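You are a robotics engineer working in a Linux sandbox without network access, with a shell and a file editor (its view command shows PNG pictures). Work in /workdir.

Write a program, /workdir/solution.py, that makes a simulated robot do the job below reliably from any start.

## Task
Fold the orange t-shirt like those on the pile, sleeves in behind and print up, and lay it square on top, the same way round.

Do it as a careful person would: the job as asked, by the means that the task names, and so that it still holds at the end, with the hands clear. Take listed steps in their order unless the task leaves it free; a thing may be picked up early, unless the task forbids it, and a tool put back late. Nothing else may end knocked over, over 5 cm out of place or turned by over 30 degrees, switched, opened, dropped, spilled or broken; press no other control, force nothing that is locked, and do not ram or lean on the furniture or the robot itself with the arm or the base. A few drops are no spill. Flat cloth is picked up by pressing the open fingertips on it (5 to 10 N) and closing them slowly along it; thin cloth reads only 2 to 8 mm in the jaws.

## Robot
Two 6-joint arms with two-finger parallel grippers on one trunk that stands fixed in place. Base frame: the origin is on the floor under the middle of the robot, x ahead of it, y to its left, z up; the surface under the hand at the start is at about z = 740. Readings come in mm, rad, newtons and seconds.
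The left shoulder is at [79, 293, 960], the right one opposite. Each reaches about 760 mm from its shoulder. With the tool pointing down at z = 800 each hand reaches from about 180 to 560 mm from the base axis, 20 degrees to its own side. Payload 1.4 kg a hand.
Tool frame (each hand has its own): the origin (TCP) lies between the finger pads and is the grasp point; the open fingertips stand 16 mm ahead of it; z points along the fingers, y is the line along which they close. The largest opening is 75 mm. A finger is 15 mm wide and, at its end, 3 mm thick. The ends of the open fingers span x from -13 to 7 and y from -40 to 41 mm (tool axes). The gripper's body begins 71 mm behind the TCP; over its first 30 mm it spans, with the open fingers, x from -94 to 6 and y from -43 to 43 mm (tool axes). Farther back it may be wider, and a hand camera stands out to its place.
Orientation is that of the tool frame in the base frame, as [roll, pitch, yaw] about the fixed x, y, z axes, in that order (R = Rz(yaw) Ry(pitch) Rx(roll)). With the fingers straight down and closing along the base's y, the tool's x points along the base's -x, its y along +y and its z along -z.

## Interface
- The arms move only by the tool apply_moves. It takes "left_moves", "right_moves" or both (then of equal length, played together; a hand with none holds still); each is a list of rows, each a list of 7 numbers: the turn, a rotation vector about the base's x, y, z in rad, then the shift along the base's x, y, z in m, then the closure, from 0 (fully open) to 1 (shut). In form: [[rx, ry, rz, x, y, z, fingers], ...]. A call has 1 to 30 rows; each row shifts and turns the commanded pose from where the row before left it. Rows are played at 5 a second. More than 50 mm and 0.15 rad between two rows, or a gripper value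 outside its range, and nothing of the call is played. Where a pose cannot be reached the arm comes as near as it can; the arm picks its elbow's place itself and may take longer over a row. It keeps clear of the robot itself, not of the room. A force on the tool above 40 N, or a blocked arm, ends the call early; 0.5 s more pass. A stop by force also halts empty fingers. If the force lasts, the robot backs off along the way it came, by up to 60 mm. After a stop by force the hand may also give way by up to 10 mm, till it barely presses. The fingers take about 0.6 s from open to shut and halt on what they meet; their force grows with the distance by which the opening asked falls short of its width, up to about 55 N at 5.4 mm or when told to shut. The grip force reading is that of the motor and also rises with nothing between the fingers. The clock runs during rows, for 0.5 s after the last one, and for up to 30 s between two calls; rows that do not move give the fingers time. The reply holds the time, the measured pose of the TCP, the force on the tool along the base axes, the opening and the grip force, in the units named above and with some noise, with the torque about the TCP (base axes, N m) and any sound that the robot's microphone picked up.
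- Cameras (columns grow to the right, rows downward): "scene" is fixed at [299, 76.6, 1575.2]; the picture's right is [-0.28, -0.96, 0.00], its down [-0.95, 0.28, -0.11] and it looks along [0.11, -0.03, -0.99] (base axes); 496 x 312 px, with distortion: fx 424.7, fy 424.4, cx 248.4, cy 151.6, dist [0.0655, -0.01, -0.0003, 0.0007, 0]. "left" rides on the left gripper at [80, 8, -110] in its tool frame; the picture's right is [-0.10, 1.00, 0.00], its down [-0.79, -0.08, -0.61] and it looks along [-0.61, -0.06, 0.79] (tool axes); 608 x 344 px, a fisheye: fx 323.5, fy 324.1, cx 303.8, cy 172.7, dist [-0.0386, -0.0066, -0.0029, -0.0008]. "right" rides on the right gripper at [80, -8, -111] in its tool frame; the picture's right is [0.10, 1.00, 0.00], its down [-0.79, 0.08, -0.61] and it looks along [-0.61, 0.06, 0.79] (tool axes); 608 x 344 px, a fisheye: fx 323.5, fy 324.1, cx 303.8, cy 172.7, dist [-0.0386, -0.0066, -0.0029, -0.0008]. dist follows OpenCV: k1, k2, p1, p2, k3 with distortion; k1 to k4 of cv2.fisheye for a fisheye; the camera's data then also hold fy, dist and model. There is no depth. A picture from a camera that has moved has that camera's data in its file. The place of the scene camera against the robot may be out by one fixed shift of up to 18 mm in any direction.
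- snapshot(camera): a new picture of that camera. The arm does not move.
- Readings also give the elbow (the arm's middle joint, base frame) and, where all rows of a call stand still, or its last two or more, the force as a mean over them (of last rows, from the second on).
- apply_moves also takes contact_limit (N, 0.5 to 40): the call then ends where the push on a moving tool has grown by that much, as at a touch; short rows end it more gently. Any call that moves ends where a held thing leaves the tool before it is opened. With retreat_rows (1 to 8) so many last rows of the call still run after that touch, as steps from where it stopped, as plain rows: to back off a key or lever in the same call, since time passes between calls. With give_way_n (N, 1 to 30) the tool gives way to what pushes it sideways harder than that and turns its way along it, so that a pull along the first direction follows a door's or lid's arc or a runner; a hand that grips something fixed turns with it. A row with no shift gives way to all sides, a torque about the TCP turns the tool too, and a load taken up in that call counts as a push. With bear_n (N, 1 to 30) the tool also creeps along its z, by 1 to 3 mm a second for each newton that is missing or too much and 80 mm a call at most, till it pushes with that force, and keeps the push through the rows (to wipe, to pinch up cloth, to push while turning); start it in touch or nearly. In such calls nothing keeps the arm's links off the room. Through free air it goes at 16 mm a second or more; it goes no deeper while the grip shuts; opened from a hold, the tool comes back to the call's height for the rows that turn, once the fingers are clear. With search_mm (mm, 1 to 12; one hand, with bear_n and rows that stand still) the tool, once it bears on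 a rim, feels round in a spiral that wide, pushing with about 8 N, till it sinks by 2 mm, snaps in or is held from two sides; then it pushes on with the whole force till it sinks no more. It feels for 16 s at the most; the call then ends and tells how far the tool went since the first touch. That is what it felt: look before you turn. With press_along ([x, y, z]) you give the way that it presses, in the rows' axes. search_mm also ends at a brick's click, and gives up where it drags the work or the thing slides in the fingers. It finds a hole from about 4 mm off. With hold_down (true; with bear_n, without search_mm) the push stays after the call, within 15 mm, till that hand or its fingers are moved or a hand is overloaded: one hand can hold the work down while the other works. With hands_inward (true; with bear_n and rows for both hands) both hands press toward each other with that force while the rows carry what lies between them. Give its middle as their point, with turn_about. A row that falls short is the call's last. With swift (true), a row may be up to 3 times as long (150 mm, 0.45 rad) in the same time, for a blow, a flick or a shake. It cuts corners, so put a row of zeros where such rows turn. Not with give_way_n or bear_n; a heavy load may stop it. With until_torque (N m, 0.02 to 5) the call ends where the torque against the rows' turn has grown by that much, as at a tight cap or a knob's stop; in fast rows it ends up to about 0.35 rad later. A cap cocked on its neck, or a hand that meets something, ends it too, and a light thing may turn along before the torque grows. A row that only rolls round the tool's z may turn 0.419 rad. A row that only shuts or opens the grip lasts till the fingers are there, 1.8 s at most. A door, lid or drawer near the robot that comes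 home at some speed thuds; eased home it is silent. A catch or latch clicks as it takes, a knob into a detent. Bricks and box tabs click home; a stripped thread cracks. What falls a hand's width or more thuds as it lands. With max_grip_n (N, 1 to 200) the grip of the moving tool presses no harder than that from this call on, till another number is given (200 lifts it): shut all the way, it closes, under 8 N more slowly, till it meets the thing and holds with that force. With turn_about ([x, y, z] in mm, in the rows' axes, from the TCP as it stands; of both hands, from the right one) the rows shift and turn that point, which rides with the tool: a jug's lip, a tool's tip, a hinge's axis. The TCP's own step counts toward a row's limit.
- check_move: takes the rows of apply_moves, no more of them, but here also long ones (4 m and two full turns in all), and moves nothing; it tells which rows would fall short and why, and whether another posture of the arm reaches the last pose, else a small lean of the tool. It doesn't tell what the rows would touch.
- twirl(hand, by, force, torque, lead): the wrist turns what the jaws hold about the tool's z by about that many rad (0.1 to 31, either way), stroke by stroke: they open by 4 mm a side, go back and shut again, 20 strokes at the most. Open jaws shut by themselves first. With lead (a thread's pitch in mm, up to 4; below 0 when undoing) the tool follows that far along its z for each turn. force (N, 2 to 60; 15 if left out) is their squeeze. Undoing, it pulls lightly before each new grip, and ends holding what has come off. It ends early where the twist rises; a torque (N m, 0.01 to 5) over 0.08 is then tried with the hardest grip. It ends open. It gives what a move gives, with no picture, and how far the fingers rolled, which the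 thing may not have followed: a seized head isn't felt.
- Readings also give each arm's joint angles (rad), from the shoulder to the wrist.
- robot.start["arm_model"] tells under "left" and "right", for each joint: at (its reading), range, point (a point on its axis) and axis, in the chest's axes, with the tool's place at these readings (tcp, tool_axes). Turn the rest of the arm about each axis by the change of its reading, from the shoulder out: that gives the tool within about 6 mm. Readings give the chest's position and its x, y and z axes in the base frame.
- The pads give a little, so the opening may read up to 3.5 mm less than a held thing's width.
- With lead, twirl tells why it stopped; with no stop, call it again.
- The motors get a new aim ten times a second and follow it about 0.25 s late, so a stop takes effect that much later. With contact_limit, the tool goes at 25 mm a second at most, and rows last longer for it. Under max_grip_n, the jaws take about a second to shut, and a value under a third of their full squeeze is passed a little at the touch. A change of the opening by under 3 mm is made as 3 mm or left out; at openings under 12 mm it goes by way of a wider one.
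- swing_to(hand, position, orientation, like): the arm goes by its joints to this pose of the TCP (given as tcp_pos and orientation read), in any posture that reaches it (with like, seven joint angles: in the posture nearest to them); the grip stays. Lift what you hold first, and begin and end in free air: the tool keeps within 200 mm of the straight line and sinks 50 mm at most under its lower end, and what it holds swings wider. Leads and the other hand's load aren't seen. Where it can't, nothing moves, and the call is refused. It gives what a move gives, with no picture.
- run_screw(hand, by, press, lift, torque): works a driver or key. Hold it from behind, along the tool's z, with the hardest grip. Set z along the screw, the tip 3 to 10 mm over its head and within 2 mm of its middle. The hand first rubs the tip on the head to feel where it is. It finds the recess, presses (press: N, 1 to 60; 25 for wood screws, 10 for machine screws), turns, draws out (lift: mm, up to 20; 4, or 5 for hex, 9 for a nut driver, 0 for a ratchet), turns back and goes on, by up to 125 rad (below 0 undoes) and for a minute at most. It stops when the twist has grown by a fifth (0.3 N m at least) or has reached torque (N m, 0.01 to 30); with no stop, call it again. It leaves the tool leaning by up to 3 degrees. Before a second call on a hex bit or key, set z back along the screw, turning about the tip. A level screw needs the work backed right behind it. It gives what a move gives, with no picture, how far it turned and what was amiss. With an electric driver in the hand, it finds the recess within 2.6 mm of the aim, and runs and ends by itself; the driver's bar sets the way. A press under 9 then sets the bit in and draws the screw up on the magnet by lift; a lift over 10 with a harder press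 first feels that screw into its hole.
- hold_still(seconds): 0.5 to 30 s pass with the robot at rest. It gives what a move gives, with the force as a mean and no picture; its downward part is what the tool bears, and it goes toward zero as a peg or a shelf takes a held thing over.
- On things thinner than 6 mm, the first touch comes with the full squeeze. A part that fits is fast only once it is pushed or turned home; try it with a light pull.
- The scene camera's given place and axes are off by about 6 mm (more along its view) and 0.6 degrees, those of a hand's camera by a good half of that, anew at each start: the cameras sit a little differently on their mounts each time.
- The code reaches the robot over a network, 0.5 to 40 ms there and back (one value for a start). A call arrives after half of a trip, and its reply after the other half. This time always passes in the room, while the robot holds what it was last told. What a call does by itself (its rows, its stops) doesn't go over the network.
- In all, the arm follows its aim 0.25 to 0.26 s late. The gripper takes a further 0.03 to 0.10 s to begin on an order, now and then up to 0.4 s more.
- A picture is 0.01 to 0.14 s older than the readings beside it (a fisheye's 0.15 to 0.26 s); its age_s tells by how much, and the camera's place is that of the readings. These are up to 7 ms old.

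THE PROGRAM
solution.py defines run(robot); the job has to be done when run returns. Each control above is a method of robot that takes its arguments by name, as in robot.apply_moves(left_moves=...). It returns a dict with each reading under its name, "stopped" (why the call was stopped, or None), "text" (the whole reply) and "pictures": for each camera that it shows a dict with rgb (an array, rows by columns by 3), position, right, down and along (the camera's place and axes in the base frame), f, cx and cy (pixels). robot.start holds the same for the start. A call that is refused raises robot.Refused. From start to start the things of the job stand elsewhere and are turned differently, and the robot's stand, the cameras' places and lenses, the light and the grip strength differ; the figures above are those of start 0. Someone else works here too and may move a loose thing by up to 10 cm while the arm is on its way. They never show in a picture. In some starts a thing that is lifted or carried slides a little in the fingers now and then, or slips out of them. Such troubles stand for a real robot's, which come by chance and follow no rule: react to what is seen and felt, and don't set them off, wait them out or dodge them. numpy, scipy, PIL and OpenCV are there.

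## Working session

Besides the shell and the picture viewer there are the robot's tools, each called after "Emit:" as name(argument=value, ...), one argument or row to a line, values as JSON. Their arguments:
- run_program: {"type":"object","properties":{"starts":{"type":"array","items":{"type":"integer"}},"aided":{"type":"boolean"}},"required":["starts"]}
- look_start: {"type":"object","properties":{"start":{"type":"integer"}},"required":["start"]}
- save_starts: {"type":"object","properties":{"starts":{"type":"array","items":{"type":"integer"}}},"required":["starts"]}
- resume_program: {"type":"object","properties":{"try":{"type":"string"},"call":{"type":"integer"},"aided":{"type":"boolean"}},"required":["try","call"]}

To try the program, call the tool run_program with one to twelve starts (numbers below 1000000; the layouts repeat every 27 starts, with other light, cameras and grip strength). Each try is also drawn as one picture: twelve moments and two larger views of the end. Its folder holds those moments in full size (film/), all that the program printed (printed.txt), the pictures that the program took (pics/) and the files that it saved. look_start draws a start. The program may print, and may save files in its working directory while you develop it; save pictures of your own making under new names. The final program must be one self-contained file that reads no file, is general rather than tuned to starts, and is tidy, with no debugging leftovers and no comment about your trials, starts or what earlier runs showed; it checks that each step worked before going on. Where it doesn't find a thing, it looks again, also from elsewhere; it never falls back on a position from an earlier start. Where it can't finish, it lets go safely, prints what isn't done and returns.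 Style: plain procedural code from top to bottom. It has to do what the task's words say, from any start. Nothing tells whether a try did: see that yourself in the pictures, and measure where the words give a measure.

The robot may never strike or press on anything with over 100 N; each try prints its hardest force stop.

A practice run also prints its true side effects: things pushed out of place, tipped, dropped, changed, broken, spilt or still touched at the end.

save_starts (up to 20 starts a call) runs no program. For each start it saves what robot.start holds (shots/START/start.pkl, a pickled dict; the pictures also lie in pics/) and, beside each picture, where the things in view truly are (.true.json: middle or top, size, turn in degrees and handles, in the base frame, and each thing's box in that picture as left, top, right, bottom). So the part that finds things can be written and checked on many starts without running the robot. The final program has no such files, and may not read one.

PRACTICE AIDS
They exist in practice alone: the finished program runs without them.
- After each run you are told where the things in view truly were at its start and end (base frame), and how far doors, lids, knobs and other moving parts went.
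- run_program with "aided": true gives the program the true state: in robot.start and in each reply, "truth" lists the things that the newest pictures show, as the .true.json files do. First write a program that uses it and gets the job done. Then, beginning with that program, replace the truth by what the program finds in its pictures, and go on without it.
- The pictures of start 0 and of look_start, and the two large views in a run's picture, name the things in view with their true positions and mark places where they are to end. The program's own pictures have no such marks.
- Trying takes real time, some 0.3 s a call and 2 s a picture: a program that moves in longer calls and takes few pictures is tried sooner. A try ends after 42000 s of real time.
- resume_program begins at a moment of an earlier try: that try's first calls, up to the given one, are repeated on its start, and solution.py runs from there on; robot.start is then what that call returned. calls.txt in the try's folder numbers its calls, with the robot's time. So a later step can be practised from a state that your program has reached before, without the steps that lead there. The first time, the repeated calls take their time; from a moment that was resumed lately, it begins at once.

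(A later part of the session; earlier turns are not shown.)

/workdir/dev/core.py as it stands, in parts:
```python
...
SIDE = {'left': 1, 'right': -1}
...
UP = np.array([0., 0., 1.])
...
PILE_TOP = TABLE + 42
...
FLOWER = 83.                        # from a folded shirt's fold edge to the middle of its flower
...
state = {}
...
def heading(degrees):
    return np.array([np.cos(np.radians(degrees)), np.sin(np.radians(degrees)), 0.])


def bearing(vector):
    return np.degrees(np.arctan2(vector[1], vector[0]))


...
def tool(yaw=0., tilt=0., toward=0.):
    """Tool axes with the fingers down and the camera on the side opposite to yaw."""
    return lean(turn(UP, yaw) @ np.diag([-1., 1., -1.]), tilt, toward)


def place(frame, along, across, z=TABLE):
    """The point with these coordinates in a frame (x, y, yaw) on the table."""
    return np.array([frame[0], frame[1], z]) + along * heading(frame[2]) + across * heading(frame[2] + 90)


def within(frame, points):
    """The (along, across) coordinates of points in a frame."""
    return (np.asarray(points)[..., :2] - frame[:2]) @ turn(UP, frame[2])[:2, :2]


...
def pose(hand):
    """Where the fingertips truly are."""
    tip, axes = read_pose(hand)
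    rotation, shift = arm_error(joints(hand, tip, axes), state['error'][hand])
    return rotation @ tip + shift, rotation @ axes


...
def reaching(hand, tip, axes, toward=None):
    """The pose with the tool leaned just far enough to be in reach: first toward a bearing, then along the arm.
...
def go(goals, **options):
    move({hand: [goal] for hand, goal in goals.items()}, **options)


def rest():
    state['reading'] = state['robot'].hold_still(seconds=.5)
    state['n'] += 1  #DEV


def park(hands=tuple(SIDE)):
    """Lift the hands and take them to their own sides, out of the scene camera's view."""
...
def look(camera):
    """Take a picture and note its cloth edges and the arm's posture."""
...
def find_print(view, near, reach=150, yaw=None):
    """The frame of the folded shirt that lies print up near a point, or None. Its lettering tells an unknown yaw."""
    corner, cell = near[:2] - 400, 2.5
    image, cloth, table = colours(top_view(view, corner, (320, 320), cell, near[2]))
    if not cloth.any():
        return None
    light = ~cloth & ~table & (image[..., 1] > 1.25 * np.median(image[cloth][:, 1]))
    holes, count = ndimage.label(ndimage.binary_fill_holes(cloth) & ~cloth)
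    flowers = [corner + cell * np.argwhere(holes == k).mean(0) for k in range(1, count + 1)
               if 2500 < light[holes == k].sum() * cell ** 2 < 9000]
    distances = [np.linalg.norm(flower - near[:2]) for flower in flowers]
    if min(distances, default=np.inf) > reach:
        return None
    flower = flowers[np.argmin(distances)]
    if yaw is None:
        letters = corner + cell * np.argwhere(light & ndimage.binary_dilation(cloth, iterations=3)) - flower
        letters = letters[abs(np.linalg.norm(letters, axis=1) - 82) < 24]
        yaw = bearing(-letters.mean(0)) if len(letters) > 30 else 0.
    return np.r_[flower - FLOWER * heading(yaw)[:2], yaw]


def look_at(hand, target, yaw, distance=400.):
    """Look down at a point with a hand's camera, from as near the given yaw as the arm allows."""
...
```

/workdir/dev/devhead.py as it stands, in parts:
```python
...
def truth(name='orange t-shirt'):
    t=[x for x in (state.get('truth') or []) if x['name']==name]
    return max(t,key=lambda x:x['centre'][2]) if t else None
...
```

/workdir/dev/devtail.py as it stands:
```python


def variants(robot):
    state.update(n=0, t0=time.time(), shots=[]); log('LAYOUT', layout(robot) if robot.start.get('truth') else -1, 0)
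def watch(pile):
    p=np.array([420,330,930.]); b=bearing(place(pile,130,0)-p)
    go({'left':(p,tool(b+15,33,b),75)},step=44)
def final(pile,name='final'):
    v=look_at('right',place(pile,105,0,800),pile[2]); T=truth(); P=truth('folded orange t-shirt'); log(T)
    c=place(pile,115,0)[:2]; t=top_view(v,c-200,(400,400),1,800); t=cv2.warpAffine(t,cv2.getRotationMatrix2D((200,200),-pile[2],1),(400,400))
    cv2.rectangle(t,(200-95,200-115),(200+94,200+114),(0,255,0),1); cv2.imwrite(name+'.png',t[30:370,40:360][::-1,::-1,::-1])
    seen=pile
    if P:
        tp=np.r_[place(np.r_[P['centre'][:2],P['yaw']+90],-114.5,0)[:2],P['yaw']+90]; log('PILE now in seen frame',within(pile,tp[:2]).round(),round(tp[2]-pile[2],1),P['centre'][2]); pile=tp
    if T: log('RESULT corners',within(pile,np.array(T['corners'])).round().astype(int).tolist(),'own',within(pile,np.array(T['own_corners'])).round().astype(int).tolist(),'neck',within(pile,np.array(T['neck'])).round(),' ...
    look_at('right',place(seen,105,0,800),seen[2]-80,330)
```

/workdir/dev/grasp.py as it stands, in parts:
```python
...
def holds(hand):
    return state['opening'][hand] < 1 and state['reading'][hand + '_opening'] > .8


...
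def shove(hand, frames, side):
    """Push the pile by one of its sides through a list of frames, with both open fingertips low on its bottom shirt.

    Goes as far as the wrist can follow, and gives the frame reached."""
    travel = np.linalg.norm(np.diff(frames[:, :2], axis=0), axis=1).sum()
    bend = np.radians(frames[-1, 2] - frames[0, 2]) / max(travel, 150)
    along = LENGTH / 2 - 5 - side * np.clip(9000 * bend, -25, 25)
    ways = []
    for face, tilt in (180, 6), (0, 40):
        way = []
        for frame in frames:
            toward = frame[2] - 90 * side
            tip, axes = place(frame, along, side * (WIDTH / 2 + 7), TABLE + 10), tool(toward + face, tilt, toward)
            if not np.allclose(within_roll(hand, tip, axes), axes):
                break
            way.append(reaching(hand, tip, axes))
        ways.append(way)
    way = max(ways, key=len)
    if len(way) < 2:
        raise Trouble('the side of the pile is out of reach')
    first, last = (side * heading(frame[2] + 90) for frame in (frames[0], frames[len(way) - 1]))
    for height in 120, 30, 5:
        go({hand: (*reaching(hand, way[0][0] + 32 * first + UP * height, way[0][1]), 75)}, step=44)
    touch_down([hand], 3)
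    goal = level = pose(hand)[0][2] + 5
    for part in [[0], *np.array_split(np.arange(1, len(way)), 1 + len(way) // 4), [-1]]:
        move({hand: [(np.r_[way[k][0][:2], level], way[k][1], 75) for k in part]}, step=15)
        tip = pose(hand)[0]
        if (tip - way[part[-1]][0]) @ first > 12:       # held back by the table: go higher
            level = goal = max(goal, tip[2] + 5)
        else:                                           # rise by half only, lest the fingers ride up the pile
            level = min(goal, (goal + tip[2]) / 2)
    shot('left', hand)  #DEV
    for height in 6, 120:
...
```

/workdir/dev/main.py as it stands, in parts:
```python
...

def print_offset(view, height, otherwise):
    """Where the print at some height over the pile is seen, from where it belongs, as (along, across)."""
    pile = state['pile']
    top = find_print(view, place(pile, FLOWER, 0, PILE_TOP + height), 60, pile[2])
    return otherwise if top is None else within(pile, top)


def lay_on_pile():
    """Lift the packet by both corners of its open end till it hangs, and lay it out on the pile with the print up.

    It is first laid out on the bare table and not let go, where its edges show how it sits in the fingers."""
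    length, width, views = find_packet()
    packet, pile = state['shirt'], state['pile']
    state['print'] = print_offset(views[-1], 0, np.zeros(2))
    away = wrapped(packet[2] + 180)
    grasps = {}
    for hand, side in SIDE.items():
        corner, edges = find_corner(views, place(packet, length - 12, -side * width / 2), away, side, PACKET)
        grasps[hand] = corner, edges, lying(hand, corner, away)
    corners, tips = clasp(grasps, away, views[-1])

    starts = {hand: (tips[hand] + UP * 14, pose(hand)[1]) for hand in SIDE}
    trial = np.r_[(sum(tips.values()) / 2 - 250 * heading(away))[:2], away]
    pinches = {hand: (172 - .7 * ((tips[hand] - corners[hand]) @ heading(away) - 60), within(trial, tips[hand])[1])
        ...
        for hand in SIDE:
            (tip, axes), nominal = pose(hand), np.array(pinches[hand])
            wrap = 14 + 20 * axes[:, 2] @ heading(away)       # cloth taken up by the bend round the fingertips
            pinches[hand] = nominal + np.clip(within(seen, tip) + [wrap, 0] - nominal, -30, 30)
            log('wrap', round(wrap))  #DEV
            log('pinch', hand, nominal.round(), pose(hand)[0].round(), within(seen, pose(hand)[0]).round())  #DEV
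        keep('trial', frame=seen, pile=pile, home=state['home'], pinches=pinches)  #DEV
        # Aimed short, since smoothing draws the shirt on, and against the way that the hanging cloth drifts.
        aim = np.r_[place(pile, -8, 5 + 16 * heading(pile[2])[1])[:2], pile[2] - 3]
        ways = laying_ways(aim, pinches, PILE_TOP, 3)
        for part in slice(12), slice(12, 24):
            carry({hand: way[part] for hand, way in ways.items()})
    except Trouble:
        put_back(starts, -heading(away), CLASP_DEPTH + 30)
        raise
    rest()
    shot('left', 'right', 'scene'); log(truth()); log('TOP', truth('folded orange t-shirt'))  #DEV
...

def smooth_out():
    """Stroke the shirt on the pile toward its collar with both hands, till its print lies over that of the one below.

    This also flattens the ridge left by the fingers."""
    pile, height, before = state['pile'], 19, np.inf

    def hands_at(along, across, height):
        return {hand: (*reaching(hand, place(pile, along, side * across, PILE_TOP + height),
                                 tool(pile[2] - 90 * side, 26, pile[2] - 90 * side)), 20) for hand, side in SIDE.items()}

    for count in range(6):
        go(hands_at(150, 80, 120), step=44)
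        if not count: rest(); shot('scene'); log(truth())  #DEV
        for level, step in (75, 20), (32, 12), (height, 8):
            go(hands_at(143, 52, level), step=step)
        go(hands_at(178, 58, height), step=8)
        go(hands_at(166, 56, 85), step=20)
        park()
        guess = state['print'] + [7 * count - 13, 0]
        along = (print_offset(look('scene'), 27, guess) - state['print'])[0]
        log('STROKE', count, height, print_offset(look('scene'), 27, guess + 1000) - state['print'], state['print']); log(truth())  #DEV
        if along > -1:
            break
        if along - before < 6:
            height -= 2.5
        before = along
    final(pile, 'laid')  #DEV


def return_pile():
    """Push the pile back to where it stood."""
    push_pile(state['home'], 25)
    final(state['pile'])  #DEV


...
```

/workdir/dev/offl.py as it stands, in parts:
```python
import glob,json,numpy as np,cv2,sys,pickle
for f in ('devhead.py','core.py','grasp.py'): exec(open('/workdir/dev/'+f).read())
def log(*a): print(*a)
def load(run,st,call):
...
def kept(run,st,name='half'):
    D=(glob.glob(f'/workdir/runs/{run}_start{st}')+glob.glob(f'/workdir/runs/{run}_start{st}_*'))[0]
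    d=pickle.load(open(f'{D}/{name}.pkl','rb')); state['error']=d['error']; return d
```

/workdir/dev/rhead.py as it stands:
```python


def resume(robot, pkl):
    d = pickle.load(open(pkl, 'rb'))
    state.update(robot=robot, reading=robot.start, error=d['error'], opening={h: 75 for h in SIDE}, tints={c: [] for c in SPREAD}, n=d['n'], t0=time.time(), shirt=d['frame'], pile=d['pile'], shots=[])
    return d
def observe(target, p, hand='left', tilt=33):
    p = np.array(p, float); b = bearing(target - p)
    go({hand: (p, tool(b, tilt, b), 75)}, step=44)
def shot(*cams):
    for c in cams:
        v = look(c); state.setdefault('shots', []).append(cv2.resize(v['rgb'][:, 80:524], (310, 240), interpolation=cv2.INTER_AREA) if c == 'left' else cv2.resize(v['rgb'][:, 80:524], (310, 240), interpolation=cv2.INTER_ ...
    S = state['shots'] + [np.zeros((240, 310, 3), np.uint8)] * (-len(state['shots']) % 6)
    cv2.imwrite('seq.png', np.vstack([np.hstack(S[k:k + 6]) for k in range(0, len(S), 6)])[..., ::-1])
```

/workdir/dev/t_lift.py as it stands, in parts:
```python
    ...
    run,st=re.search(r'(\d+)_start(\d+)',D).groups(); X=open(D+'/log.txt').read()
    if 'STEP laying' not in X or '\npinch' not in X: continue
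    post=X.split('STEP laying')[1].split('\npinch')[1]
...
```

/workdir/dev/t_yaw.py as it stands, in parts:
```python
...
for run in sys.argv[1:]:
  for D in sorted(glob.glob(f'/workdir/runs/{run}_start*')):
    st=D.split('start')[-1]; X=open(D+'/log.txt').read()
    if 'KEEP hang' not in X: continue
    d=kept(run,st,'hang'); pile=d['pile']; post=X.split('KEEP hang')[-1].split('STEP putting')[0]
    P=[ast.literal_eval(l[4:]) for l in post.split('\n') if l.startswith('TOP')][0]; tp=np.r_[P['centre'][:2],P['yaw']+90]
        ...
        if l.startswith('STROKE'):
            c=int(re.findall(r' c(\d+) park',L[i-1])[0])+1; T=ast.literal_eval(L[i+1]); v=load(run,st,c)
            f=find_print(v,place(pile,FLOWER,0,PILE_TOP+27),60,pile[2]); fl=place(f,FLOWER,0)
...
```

View /workdir/tmp/m.png

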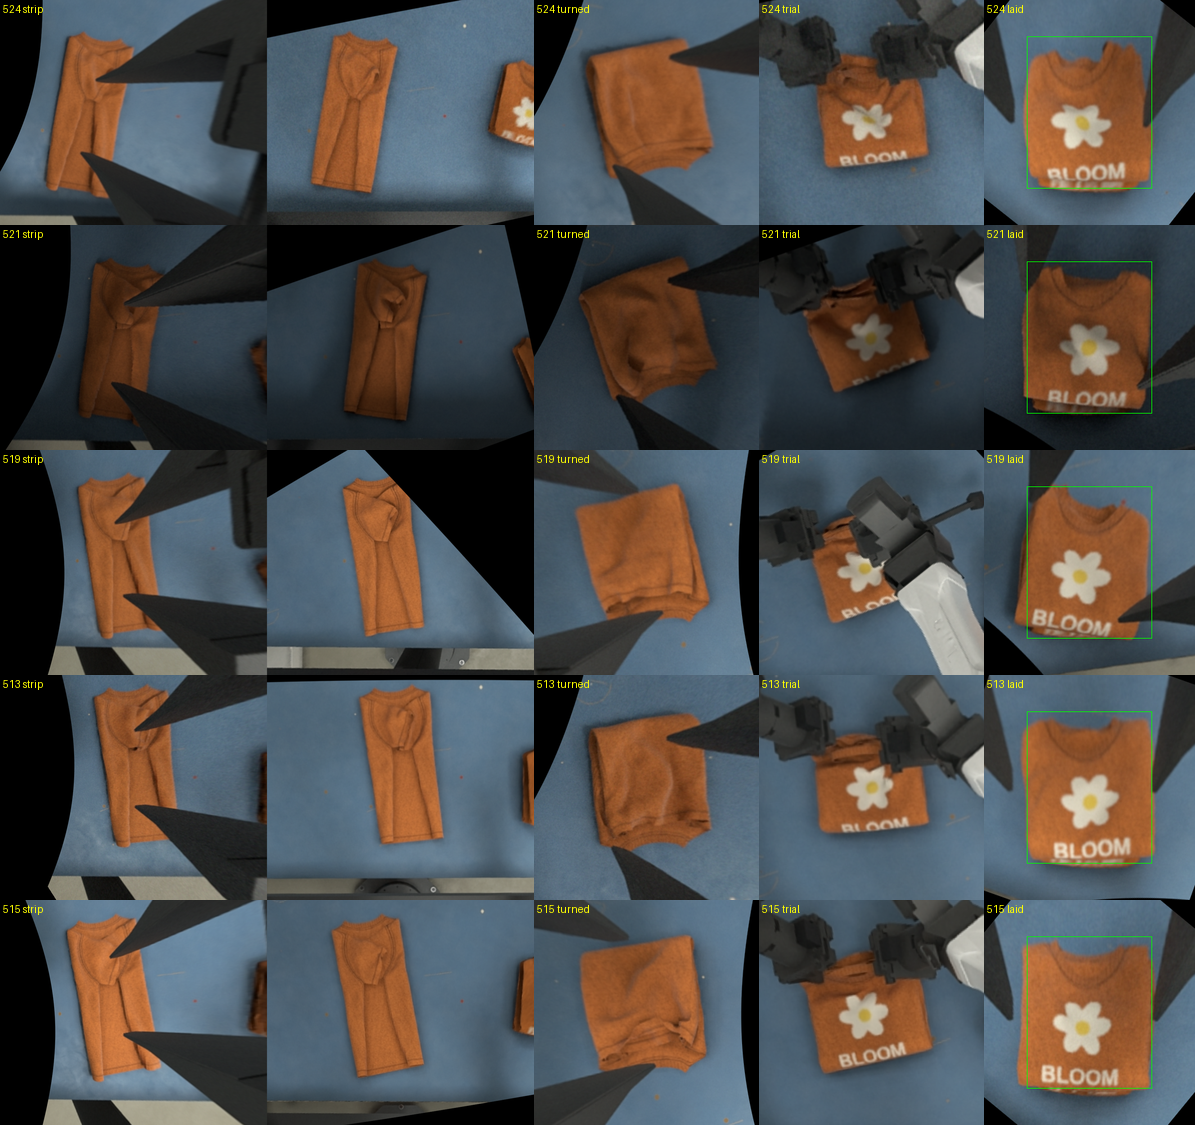

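```bash
cd /workdir/dev; python3 - <<'E'
def sub(f,a,b):
    s=open(f).read(); assert s.count(a)==1,(f,a,s.count(a)); open(f,'w').write(s.replace(a,b))
sub('core.py','''    """The frame of the folded shirt that lies print up near a point, or None. Its lettering tells an unknown yaw."""''',
'''    """The frame of the folded shirt that lies print up near a point, or None.

    Its lettering tells an unknown yaw; its six petals, of which two point straight across, refine a known one."""''')
sub('core.py','''    flowers = [corner + cell * np.argwhere(holes == k).mean(0) for k in range(1, count + 1)
               if 2500 < light[holes == k].sum() * cell ** 2 < 9000]
    distances = [np.linalg.norm(flower - near[:2]) for flower in flowers]
    if min(distances, default=np.inf) > reach:
        return None
    flower = flowers[np.argmin(distances)]
''','''    shapes = [corner + cell * np.argwhere(holes == k) for k in range(1, count + 1)
              if 2500 < light[holes == k].sum() * cell ** 2 < 9000]
    distances = [np.linalg.norm(shape.mean(0) - near[:2]) for shape in shapes]
    if min(distances, default=np.inf) > reach:
        return None
    petals = shapes[np.argmin(distances)]
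    flower = petals.mean(0)
''')
sub('core.py','''        yaw = bearing(-letters.mean(0)) if len(letters) > 30 else 0.
''','''        yaw = bearing(-letters.mean(0)) if len(letters) > 30 else 0.
    else:
        spokes = within(np.r_[flower, yaw + 90], petals) @ [1, 1j]
        yaw += np.angle(abs(spokes) @ np.exp(6j * np.angle(spokes)), deg=True) / 6
''')
sub('grasp.py','''    for face, tilt in (180, 6), (0, 40):
        way = []''','''    for face, tilt, clearance in (180, 6, 5), (0, 40, 9):
        way = []''')
sub('grasp.py','''        ways.append(way)
    way = max(ways, key=len)
''','''        ways.append((way, clearance))
    way, clearance = max(ways, key=lambda option: len(option[0]))
''')
sub('grasp.py','''    goal = level = pose(hand)[0][2] + 5
''','''    goal = level = pose(hand)[0][2] + clearance
    for _ in range(7):      # the soft arm goes on pressing for a while before the fingertips come clear
        if pose(hand)[0][2] < level - 3:
            go({hand: (pose(hand)[0] + 3.5 * UP, None, None)})
''')
sub('main.py','''def print_offset(view, height, otherwise):
    """Where the print at some height over the pile is seen, from where it belongs, as (along, across)."""
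    pile = state['pile']
    top = find_print(view, place(pile, FLOWER, 0, PILE_TOP + height), 60, pile[2])
    return otherwise if top is None else within(pile, top)
''','''def print_offset(view, height, otherwise):
    """How far the flower at some height over the pile is seen from where it belongs, as (along, turn)."""
    pile = state['pile']
    top = find_print(view, place(pile, FLOWER, 0, PILE_TOP + height), 60, pile[2])
    return otherwise if top is None else np.array([within(pile, place(top, FLOWER, 0))[0] - FLOWER, top[2] - pile[2]])
''')
sub('main.py','''place(pile, -8, 5 + 16 * heading(pile[2])[1])[:2], pile[2] - 3]''','''place(pile, -8, 14 * heading(pile[2])[1])[:2], pile[2] - 1]''')
s=open('main.py').read(); a=s.index('def smooth_out'); b=s.index('def return_pile')
s=s[:a]+'''def smooth_out():
    """Stroke the shirt on the pile toward its collar with both hands, till its print lies over that of the one below.

    This also flattens the ridge left by the fingers. The hand on a side that is ahead strokes less far, or only holds."""
    pile, height, before, skew = state['pile'], 19, np.inf, 0

    def hands_at(along, across, height, stroke=0):
        goals = {}
        for hand, side in SIDE.items():
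            share, inward = stroke * np.clip((side * skew + 8.5) / 5.5, 0, 1), pile[2] - 90 * side
            tip = place(pile, along + 35 * share, side * (across + 11 * share), PILE_TOP + height)
            goals[hand] = (*reaching(hand, tip, tool(inward, 26, inward)), 20)
        return goals

    for count in range(6):
        go(hands_at(150, 80, 120), step=44)
        if not count: rest(); shot('scene'); log(truth())  #DEV
        for level, step in (75, 20), (32, 12), (height, 8):
            go(hands_at(143, 52, level), step=step)
        go(hands_at(143, 52, height, 1), step=8)
        go(hands_at(143, 52, 85, .65), step=20)
        park()
        along, skew = print_offset(look('scene'), 27, state['print'] + [7 * count - 13, 0]) - state['print']
        log('STROKE', count, height, np.array([along, skew]), state['print']); log(truth())  #DEV
        if along > (-1 if abs(skew) < 5 else 8):
            break
        if along - before < 6:
            height -= 2.5
        before = along
    final(pile, 'laid')  #DEV


'''+s[b:]
open('main.py','w').write(s)
E
cat dry.py; cat fake.py; cat > t_yaw2.py <<'E'
exec(open('offl.py').read()); import re,ast,os
s=open('main.py').read(); exec(s[s.index('def print_offset'):s.index('def lay_on_pile')])
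for run in sys.argv[1:]:
  for D in sorted(glob.glob(f'/workdir/runs/{run}_start*')):
    st=D.split('start')[-1]; X=open(D+'/log.txt').read()
    d=kept(run,st,'hang'); pile=state['pile']=d['pile']; post=X.split('KEEP hang')[-1].split('STEP putting')[0]
    c=int(re.findall(r' c(\d+) park',X.split('STEP laying')[1].split('KEEP turned')[0])[-1])+1
    ref=print_offset(load(run,st,c),0,None)
    L=post.split('\n'); out=[]
    for i,l in enumerate(L):
        if l.startswith('STROKE'):
            c=int(re.findall(r' c(\d+) park',L[i-1])[0])+1; out.append(print_offset(load(run,st,c),27,None)-ref)
    print(st,ref,*out)
E
python3 t_yaw2.py 051
```

```text
from fake import *
open('log.txt','w')
for st in map(int,sys.argv[1:]):
    R=Fake(st); R.Refused=KeyError; d=pickle.load(open(f'/workdir/runs/009_start{st}/survey.pkl','rb')); frame=d['frame']; S.log('=====',st); S.state.clear()
    pile=pickle.load(open(f'/workdir/runs/011_start{st}/half.pkl','rb'))['pile']
    S.layout=lambda r:st; S.match_outline=lambda v,o,g,*a,**k:frame if k.get('spin') else g
    S.fit_outline=lambda v,o,f,*a,**k:(f,1.); S.find_pile=lambda:S.state.setdefault('pile',pile)
    S.find_print=lambda v,near,*a,**k:S.state['pile']; S.final=lambda *a:0; S.shot=lambda *a:0; S.plan_picture=lambda *a,**k:0
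    S.run(R)
# dry run with a kinematic stand-in robot: catches code errors, prints poses
import sys,pickle,importlib.util,os,numpy as np
os.makedirs('/workdir/tmp/dry',exist_ok=True); os.chdir('/workdir/tmp/dry')
sp=importlib.util.spec_from_file_location('S','/workdir/solution.py'); S=importlib.util.module_from_spec(sp); sp.loader.exec_module(S)
from scipy.spatial.transform import Rotation as Rot
class Fake:
    def __init__(s,st):
        s.start=pickle.load(open(f'/workdir/shots/{st}/start.pkl','rb')); s.r={k:v for k,v in s.start.items() if k!='pictures'}; s.r['text']=''; s.r['stopped']=None; s.rows=0
    def apply_moves(s,**kw):
        for h in ('left','right'):
            for row in kw.get(h+'_moves',[]):
                assert np.linalg.norm(row[:3])<=.15 and np.linalg.norm(row[3:6])<=.05,row
                s.r[h+'_tcp_pos']=np.array(s.r[h+'_tcp_pos'])+1000*np.array(row[3:6])
                s.r[h+'_orientation']=(Rot.from_rotvec(row[:3])*Rot.from_euler('xyz',s.r[h+'_orientation'])).as_euler('xyz')
                s.r[h+'_opening']=max(3,round(75*(1-row[6])))
                tip,ax=S.read_pose(h) if S.state['reading'] is s.r else (None,None)
                if tip is not None:
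                    P,A=S.joints(h,tip,ax); q6=np.degrees(np.arccos(np.clip(-ax[:,0]@A[4],-1,1))); span=np.linalg.norm(P[3]-P[1])
                    if q6>116 or span>503 or tip[0]<200: S.log('   ?? limit',h,tip.round(),'q6',round(q6),'span',round(span))
            if 'bear_n' in kw and h+'_moves' in kw: s.r[h+'_tcp_pos'][2]+=745-S.read_pose(h)[0][2]
        s.r['clock']+=.2*max(len(v) for k,v in kw.items() if k.endswith('moves'))+.5
        return s.r
    def hold_still(s,**kw): return s.r
    def snapshot(s,camera):
        p=dict(s.start['pictures'][camera]); p['rgb']=np.zeros_like(p['rgb']); return {'pictures':{camera:p}}
513 [ 2.  -0.3] [-4.5  2.4] [4.3 4.1]
514 [ 0.3 -0.9] [-3.9 -0.8] [ 2.7 -0.7]
515 [ 0.7 -0.6] [ 5.9 -1.7]
516 [ 3.6 -0.3] [-17.    1.1] [-10.1   2. ] [-7.   2.3] [3.4 3.9]
517 [ 0.8 -0.7] [-13.8  -3. ] [-3.1 -1.4] [ 4.9 -0.3]
518 [11.9 -0.6] [-15.1  -4.7] [-5.7 -6.6] [ 2.2 -8.5]
519 [10.9 -0.6] [-14.4  -7.3] [-0.1 -8.8]
520 [ 1.7 -0.3] [-13.4  -0.8] [-7.6 -1. ] [ 2.6 -0.9]
521 [ 3.2 -1.1] [-20.  -3.] [-13.2  -3. ] [-12.1  -2.5] [-7.8 -2. ] [6.6 0. ]
522 [ 7.1 -0.5] [-5.8  3.3] [8.3 6.2]
524 [ 3.1 -0.3] [-10.3   3.8] [-0.8  7. ]
525 [ 0.2 -0.4] [-8.3 -1.6] [ 3.5 -0.3]
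```

```bash
cd /workdir/dev; python3 - <<'E'
def sub(f,a,b):
    s=open(f).read(); assert s.count(a)==1,(f,a,s.count(a)); open(f,'w').write(s.replace(a,b))
sub('main.py','''place(pile, -8, 14 * heading(pile[2])[1])[:2], pile[2] - 1]''','''place(pile, state['print'][0] - 8, 14 * heading(pile[2])[1])[:2], pile[2] - 1]''')
sub('main.py','''    state['print'] = print_offset(views[-1], 0, np.zeros(2))
''','''    state['print'] = print_offset(views[-1], 0, np.zeros(2))
    log('PRINT', state['print'])  #DEV
''')
E
sh mk.sh core.py grasp.py main.py devtail.py rhead.py; python3 dry.py 0 1 3 4 6 7 8 9 10 11 12 13; grep -c '??' /workdir/tmp/dry/log.txt; grep -E "TROUBLE" /workdir/tmp/dry/log.txt | sort | uniq -c; awk '/=====/{n++} n==1' /workdir/tmp/dry/log.txt | grep -E "shove|smooth|STROKE" | cut -c1-150 | head -40
```

```text
The shirt lies folded on the pile.
The shirt lies folded on the pile.
The shirt lies folded on the pile.
The shirt lies folded on the pile.
The shirt lies folded on the pile.
The shirt lies folded on the pile.
The shirt lies folded on the pile.
The shirt lies folded on the pile.
The shirt lies folded on the pile.
The shirt lies folded on the pile.
The shirt lies folded on the pile.
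The shirt lies folded on the pile.
19
 c109 shove t=128/8 |r [ 453 -575  870] e=[0 0 0] re=0 tilt=7 op=75
 c110 shove t=129/8 |r [ 453 -575  780] e=[0 0 0] re=0 tilt=5 op=75
 c111 shove t=130/8 |r [ 453 -575  755] e=[0 0 0] re=0 tilt=5 op=75
 c114 shove t=134/8 |r [ 453 -575  748] e=[0 0 0] re=0 tilt=5 op=75
 c115 shove t=135/8 |r [ 454 -543  750] e=[0 0 0] re=0 tilt=6 op=75
 c116 shove t=137/8 |r [ 459 -477  750] e=[0 0 0] re=0 tilt=6 op=75
 c117 shove t=138/8 |r [ 459 -411  750] e=[0 0 0] re=0 tilt=6 op=75
 c118 shove t=140/8 |r [ 456 -345  750] e=[0 0 0] re=0 tilt=6 op=75
 c119 shove t=142/8 |r [ 449 -279  750] e=[0 0 0] re=0 tilt=6 op=75
 c120 shove t=143/8 |r [ 437 -215  750] e=[0 0 0] re=0 tilt=6 op=75
 c121 shove t=144/8 |r [ 437 -215  750] e=[0 0 0] re=0 tilt=6 op=75
 c122 shove t=145/8 |r [ 446 -241  756] e=[0 0 0] re=0 tilt=6 op=75
 c123 shove t=146/8 |r [ 446 -241  870] e=[0 0 0] re=0 tilt=6 op=75
STEP smoothing the shirt
 c193 smooth_out t=229/12 |l [414 -32 902] e=[0 0 0] re=0 tilt=26 op=20 |r [ 461 -185  902] e=[0 0 0] re=0 tilt=26 op=20
 c195 smooth_out t=231/12 |l [415 -61 857] e=[0 0 0] re=0 tilt=26 op=20 |r [ 446 -160  857] e=[0 0 0] re=0 tilt=26 op=20
 c196 smooth_out t=232/12 |l [415 -61 814] e=[0 0 0] re=0 tilt=26 op=20 |r [ 446 -160  814] e=[0 0 0] re=0 tilt=26 op=20
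 c197 smooth_out t=233/12 |l [415 -61 801] e=[0 0 0] re=0 tilt=26 op=20 |r [ 446 -160  801] e=[0 0 0] re=0 tilt=26 op=20
 c198 smooth_out t=234/12 |l [446 -40 801] e=[0 0 0] re=0 tilt=26 op=20 |r [ 483 -161  801] e=[0 0 0] re=0 tilt=26 op=20
 c199 smooth_out t=236/12 |l [435 -47 867] e=[0 0 0] re=0 tilt=26 op=20 |r [ 470 -160  867] e=[0 0 0] re=0 tilt=26 op=20
STROKE 0 19 [0. 0.] [0. 0.]
 c202 shove t=244/12 |r [369  10 870] e=[0 0 0] re=0 tilt=6 op=75
 c203 shove t=245/12 |r [369  10 780] e=[0 0 0] re=0 tilt=6 op=75
 c204 shove t=246/12 |r [369  10 755] e=[0 0 0] re=0 tilt=6 op=75
 c207 shove t=249/12 |r [369  10 748] e=[0 0 0] re=0 tilt=6 op=75
 c208 shove t=251/12 |r [378 -20 750] e=[0 0 0] re=0 tilt=6 op=75
 c209 shove t=252/12 |r [401 -82 750] e=[0 0 0] re=0 tilt=6 op=75
 c210 shove t=254/12 |r [ 421 -145  750] e=[0 0 0] re=0 tilt=6 op=75
 c211 shove t=256/12 |r [ 436 -209  750] e=[0 0 0] re=0 tilt=6 op=75
 c212 shove t=257/12 |r [ 448 -274  750] e=[0 0 0] re=0 tilt=6 op=75
 c213 shove t=259/12 |r [ 455 -340  750] e=[0 0 0] re=0 tilt=6 op=75
 c214 shove t=260/12 |r [ 455 -340  750] e=[0 0 0] re=0 tilt=6 op=75
 c215 shove t=260/12 |r [ 456 -312  756] e=[0 0 0] re=0 tilt=6 op=75
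 c216 shove t=262/12 |r [ 456 -312  870] e=[0 0 0] re=0 tilt=6 op=75
```

```bash
cd /workdir/dev; mkdir -p old52; cp core.py grasp.py main.py old52/; grep -n "truth" core.py grasp.py main.py | grep -v "#DEV"
```

```text
(no output)
```

Emit:
run_program(
  starts=[14,15,16,17,18,19,20,21,22,23,24,25],
  aided=false,
)

```text
start 14: the program ran to its end; ended at 371 s after 303 calls; force stops 0; side effects: none; picture: runs/052_start14/film.png
truly, at the start (base frame, mm): orange t-shirt middle [477.0, 59.0, 742.0], its own corners (two of the hem, then the upper outer ends) [[273.0, -141.0, 742.0], [223.0, 189.0, 742.0], [552.0, 326.0, 743.0], [629.0, -173.0, 743.0]], the middle of its top edge [677.0, 90.0, 742.0], 100% lying open; folded orange t-shirt middle [509.0, -385.0, 771.0], turned -59.0 degrees; folded orange t-shirt middle [515.0, -380.0, 750.0], turned -62.0 degrees
truly, at the end (base frame, mm): orange t-shirt middle [500.0, -372.0, 794.0], its own corners (two of the hem, then the upper outer ends) [[543.0, -272.0, 787.0], [619.0, -393.0, 788.0], [495.0, -335.0, 787.0], [515.0, -405.0, 791.0]], the middle of its top edge [597.0, -321.0, 788.0], 28% lying open; folded orange t-shirt middle [511.0, -366.0, 771.0], turned -57.0 degrees; folded orange t-shirt middle [515.0, -367.0, 750.0], turned -62.0 degrees
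Trouble in drawing the pile near: the pile was not found
The shirt lies folded on the pile.

start 15: the program ran to its end; ended at 322 s after 266 calls; force stops 0; side effects: none; picture: runs/052_start15/film.png
truly, at the start (base frame, mm): orange t-shirt middle [482.0, 17.0, 742.0], its own corners (two of the hem, then the upper outer ends) [[323.0, -220.0, 742.0], [207.0, 92.0, 742.0], [501.0, 294.0, 743.0], [677.0, -179.0, 743.0]], the middle of its top edge [672.0, 88.0, 742.0], 100% lying open; folded orange t-shirt middle [337.0, -405.0, 771.0], turned -73.0 degrees; folded orange t-shirt middle [346.0, -393.0, 750.0], turned -76.0 degrees
truly, at the end (base frame, mm): orange t-shirt middle [348.0, -399.0, 794.0], its own corners (two of the hem, then the upper outer ends) [[418.0, -310.0, 791.0], [448.0, -450.0, 787.0], [374.0, -358.0, 787.0], [369.0, -437.0, 791.0]], the middle of its top edge [454.0, -375.0, 784.0], 28% lying open; folded orange t-shirt middle [361.0, -396.0, 771.0], turned -77.0 degrees; folded orange t-shirt middle [370.0, -388.0, 750.0], turned -77.0 degrees
The shirt lies folded on the pile.

start 16: the program ran to its end; ended at 590 s after 475 calls; force stops 0; side effects: stall pile was pushed out of place; picture: runs/052_start16/film.png
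truly, at the start (base frame, mm): orange t-shirt middle [455.0, -103.0, 742.0], its own corners (two of the hem, then the upper outer ends) [[219.0, -264.0, 742.0], [228.0, 69.0, 742.0], [577.0, 146.0, 743.0], [563.0, -358.0, 743.0]], the middle of its top edge [658.0, -108.0, 742.0], 100% lying open; folded orange t-shirt middle [421.0, -566.0, 771.0], turned -67.0 degrees; folded orange t-shirt middle [429.0, -559.0, 750.0], turned -69.0 degrees
truly, at the end (base frame, mm): orange t-shirt middle [526.0, -575.0, 767.0], its own corners (two of the hem, then the upper outer ends) [[464.0, -475.0, 767.0], [591.0, -501.0, 756.0], [480.0, -557.0, 768.0], [559.0, -592.0, 764.0]], the middle of its top edge [509.0, -481.0, 775.0], 25% lying open; folded orange t-shirt middle [438.0, -547.0, 750.0], turned -67.0 degrees; folded orange t-shirt middle [336.0, 60.0, 750.0], turned -103.0 degrees
Trouble in laying the shirt on the pile: the fingers missed the bottom layer
The shirt lies folded on the pile.

start 17: the program ran to its end; ended at 334 s after 266 calls; force stops 0; side effects: none; picture: runs/052_start17/film.png
truly, at the start (base frame, mm): orange t-shirt middle [489.0, -9.0, 742.0], its own corners (two of the hem, then the upper outer ends) [[227.0, -123.0, 742.0], [298.0, 203.0, 742.0], [655.0, 213.0, 743.0], [548.0, -280.0, 743.0]], the middle of its top edge [687.0, -52.0, 742.0], 100% lying open; folded orange t-shirt middle [379.0, -424.0, 771.0], turned -86.0 degrees; folded orange t-shirt middle [391.0, -417.0, 750.0], turned -88.0 degrees
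truly, at the end (base frame, mm): orange t-shirt middle [378.0, -427.0, 795.0], its own corners (two of the hem, then the upper outer ends) [[480.0, -346.0, 788.0], [470.0, -475.0, 787.0], [391.0, -383.0, 787.0], [378.0, -455.0, 792.0]], the middle of its top edge [480.0, -429.0, 789.0], 26% lying open; folded orange t-shirt middle [387.0, -426.0, 771.0], turned -90.0 degrees; folded orange t-shirt middle [397.0, -424.0, 750.0], turned -90.0 degrees
The shirt lies folded on the pile.

start 18: the program ran to its end; ended at 362 s after 295 calls; force stops 0; side effects: none; picture: runs/052_start18/film.png
truly, at the start (base frame, mm): orange t-shirt middle [423.0, -15.0, 742.0], its own corners (two of the hem, then the upper outer ends) [[200.0, -192.0, 742.0], [184.0, 141.0, 742.0], [526.0, 243.0, 743.0], [550.0, -261.0, 743.0]], the middle of its top edge [626.0, -5.0, 742.0], 100% lying open; folded orange t-shirt middle [361.0, -506.0, 771.0], turned -63.0 degrees; folded orange t-shirt middle [367.0, -501.0, 750.0], turned -65.0 degrees
truly, at the end (base frame, mm): orange t-shirt middle [382.0, -493.0, 794.0], its own corners (two of the hem, then the upper outer ends) [[428.0, -376.0, 788.0], [486.0, -500.0, 787.0], [388.0, -448.0, 787.0], [398.0, -526.0, 792.0]], the middle of its top edge [478.0, -449.0, 783.0], 28% lying open; folded orange t-shirt middle [387.0, -484.0, 771.0], turned -66.0 degrees; folded orange t-shirt middle [394.0, -482.0, 750.0], turned -66.0 degrees
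The shirt lies folded on the pile.

start 19: the program ran to its end; ended at 395 s after 311 calls; force stops 0; side effects: none; picture: runs/052_start19/film.png
truly, at the start (base frame, mm): orange t-shirt middle [480.0, 62.0, 742.0], its own corners (two of the hem, then the upper outer ends) [[233.0, -80.0, 742.0], [266.0, 251.0, 742.0], [619.0, 302.0, 743.0], [569.0, -200.0, 743.0]], the middle of its top edge [682.0, 42.0, 742.0], 100% lying open; folded orange t-shirt middle [462.0, -353.0, 771.0], turned -99.0 degrees; folded orange t-shirt middle [472.0, -356.0, 750.0], turned -102.0 degrees
truly, at the end (base frame, mm): orange t-shirt middle [453.0, -376.0, 793.0], its own corners (two of the hem, then the upper outer ends) [[517.0, -286.0, 788.0], [555.0, -428.0, 788.0], [473.0, -342.0, 787.0], [451.0, -406.0, 791.0]], the middle of its top edge [570.0, -357.0, 781.0], 31% lying open; folded orange t-shirt middle [456.0, -377.0, 771.0], turned -82.0 degrees; folded orange t-shirt middle [479.0, -347.0, 750.0], turned -80.0 degrees
The shirt lies folded on the pile.

start 20: the program ran to its end; ended at 328 s after 278 calls; force stops 0; side effects: none; picture: runs/052_start20/film.png
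truly, at the start (base frame, mm): orange t-shirt middle [451.0, -31.0, 742.0], its own corners (two of the hem, then the upper outer ends) [[255.0, -238.0, 742.0], [192.0, 89.0, 742.0], [515.0, 238.0, 743.0], [611.0, -257.0, 743.0]], the middle of its top edge [650.0, 7.0, 742.0], 100% lying open; folded orange t-shirt middle [424.0, -462.0, 771.0], turned -114.0 degrees; folded orange t-shirt middle [434.0, -458.0, 750.0], turned -116.0 degrees
truly, at the end (base frame, mm): orange t-shirt middle [409.0, -485.0, 793.0], its own corners (two of the hem, then the upper outer ends) [[501.0, -403.0, 788.0], [498.0, -560.0, 787.0], [424.0, -444.0, 787.0], [421.0, -524.0, 791.0]], the middle of its top edge [522.0, -484.0, 783.0], 28% lying open; folded orange t-shirt middle [427.0, -488.0, 771.0], turned -89.0 degrees; folded orange t-shirt middle [463.0, -460.0, 750.0], turned -89.0 degrees
The shirt lies folded on the pile.

start 21: the program ran to its end; ended at 384 s after 302 calls; force stops 1, the hardest at 40 N; side effects: none; picture: runs/052_start21/film.png
truly, at the start (base frame, mm): orange t-shirt middle [463.0, -38.0, 742.0], its own corners (two of the hem, then the upper outer ends) [[237.0, -212.0, 742.0], [226.0, 121.0, 742.0], [570.0, 218.0, 743.0], [586.0, -286.0, 743.0]], the middle of its top edge [666.0, -31.0, 742.0], 100% lying open; folded orange t-shirt middle [392.0, -446.0, 771.0], turned -65.0 degrees; folded orange t-shirt middle [399.0, -440.0, 750.0], turned -68.0 degrees
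truly, at the end (base frame, mm): orange t-shirt middle [389.0, -446.0, 794.0], its own corners (two of the hem, then the upper outer ends) [[442.0, -342.0, 788.0], [495.0, -488.0, 787.0], [392.0, -415.0, 786.0], [409.0, -468.0, 791.0]], the middle of its top edge [487.0, -389.0, 783.0], 29% lying open; folded orange t-shirt middle [397.0, -444.0, 771.0], turned -68.0 degrees; folded orange t-shirt middle [404.0, -439.0, 750.0], turned -69.0 degrees
The shirt lies folded on the pile.

start 22: the program ran to its end; ended at 506 s after 411 calls; force stops 0; side effects: stall pile was pushed out of place; picture: runs/052_start22/film.png
truly, at the start (base frame, mm): orange t-shirt middle [496.0, 85.0, 742.0], its own corners (two of the hem, then the upper outer ends) [[266.0, -83.0, 742.0], [263.0, 250.0, 742.0], [609.0, 338.0, 743.0], [613.0, -167.0, 743.0]], the middle of its top edge [699.0, 86.0, 742.0], 100% lying open; folded orange t-shirt middle [301.0, -274.0, 771.0], turned -95.0 degrees; folded orange t-shirt middle [311.0, -276.0, 750.0], turned -98.0 degrees
truly, at the end (base frame, mm): orange t-shirt middle [236.0, -133.0, 794.0], its own corners (two of the hem, then the upper outer ends) [[222.0, -272.0, 784.0], [321.0, -157.0, 796.0], [278.0, -146.0, 783.0], [266.0, -77.0, 748.0]], the middle of its top edge [289.0, -95.0, 774.0], 24% lying open; folded orange t-shirt middle [253.0, -198.0, 750.0], turned -129.0 degrees; folded orange t-shirt middle [243.0, -176.0, 771.0], turned -131.0 degrees
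Trouble in finding the pile: row 29 steps farther than a row can; nothing moved
Trouble in drawing the pile near: the pile was not found
Trouble in putting the pile back: the pile was not found
Trouble in leaving the shirt square on the pile: its print does not show
Trouble in leaving the shirt square on the pile: its print does not show
Trouble in leaving the shirt square on the pile: its print does not show
Not done: leaving the shirt square on the pile

start 23: the program ran to its end; ended at 150 s after 123 calls; force stops 0; side effects: none; picture: runs/052_start23/film.png
truly, at the start (base frame, mm): orange t-shirt middle [506.0, -62.0, 742.0], its own corners (two of the hem, then the upper outer ends) [[246.0, -180.0, 742.0], [312.0, 146.0, 742.0], [668.0, 163.0, 743.0], [569.0, -332.0, 743.0]], the middle of its top edge [705.0, -102.0, 742.0], 100% lying open; folded orange t-shirt middle [534.0, -561.0, 771.0], turned -72.0 degrees
truly, at the end (base frame, mm): orange t-shirt middle [506.0, -62.0, 742.0], its own corners (two of the hem, then the upper outer ends) [[246.0, -180.0, 742.0], [312.0, 146.0, 742.0], [668.0, 163.0, 743.0], [569.0, -332.0, 743.0]], the middle of its top edge [705.0, -102.0, 742.0], 100% lying open; folded orange t-shirt middle [534.0, -561.0, 771.0], turned -72.0 degrees; folded orange t-shirt middle [543.0, -550.0, 750.0], turned -75.0 degrees
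Trouble in finding the pile: the pile was not found
Trouble in finding the pile: the pile was not found
Trouble in finding the pile: the pile was not found
Not done: finding the pile, folding in the right side, folding in the left side, folding the shirt in half, turning the shirt round, drawing the pile near, laying the shirt on the pile, smoothing the shirt, leaving the shirt square on the pile

start 24: the program ran to its end; ended at 444 s after 338 calls; force stops 0; side effects: none; picture: runs/052_start24/film.png
truly, at the start (base frame, mm): orange t-shirt middle [520.0, -32.0, 742.0], its own corners (two of the hem, then the upper outer ends) [[335.0, -249.0, 742.0], [255.0, 74.0, 742.0], [571.0, 240.0, 743.0], [692.0, -250.0, 743.0]], the middle of its top edge [717.0, 16.0, 742.0], 100% lying open; folded orange t-shirt middle [492.0, -534.0, 771.0], turned -106.0 degrees; folded orange t-shirt middle [501.0, -533.0, 750.0], turned -109.0 degrees
truly, at the end (base frame, mm): orange t-shirt middle [492.0, -532.0, 794.0], its own corners (two of the hem, then the upper outer ends) [[587.0, -486.0, 787.0], [560.0, -627.0, 787.0], [525.0, -507.0, 787.0], [492.0, -545.0, 791.0]], the middle of its top edge [606.0, -540.0, 783.0], 29% lying open; folded orange t-shirt middle [500.0, -538.0, 771.0], turned -105.0 degrees; folded orange t-shirt middle [503.0, -539.0, 750.0], turned -108.0 degrees
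The shirt lies folded on the pile.

start 25: the program ran to its end; ended at 400 s after 321 calls; force stops 0; side effects: none; picture: runs/052_start25/film.png
truly, at the start (base frame, mm): orange t-shirt middle [443.0, -156.0, 742.0], its own corners (two of the hem, then the upper outer ends) [[200.0, -306.0, 742.0], [224.0, 26.0, 742.0], [575.0, 87.0, 743.0], [540.0, -416.0, 743.0]], the middle of its top edge [645.0, -171.0, 742.0], 100% lying open; folded orange t-shirt middle [346.0, -600.0, 771.0], turned -77.0 degrees; folded orange t-shirt middle [356.0, -588.0, 750.0], turned -79.0 degrees
truly, at the end (base frame, mm): orange t-shirt middle [332.0, -598.0, 794.0], its own corners (two of the hem, then the upper outer ends) [[408.0, -504.0, 787.0], [438.0, -651.0, 787.0], [346.0, -571.0, 786.0], [316.0, -627.0, 792.0]], the middle of its top edge [440.0, -571.0, 788.0], 29% lying open; folded orange t-shirt middle [346.0, -588.0, 771.0], turned -79.0 degrees; folded orange t-shirt middle [353.0, -577.0, 750.0], turned -79.0 degrees
The shirt lies folded on the pile.
```

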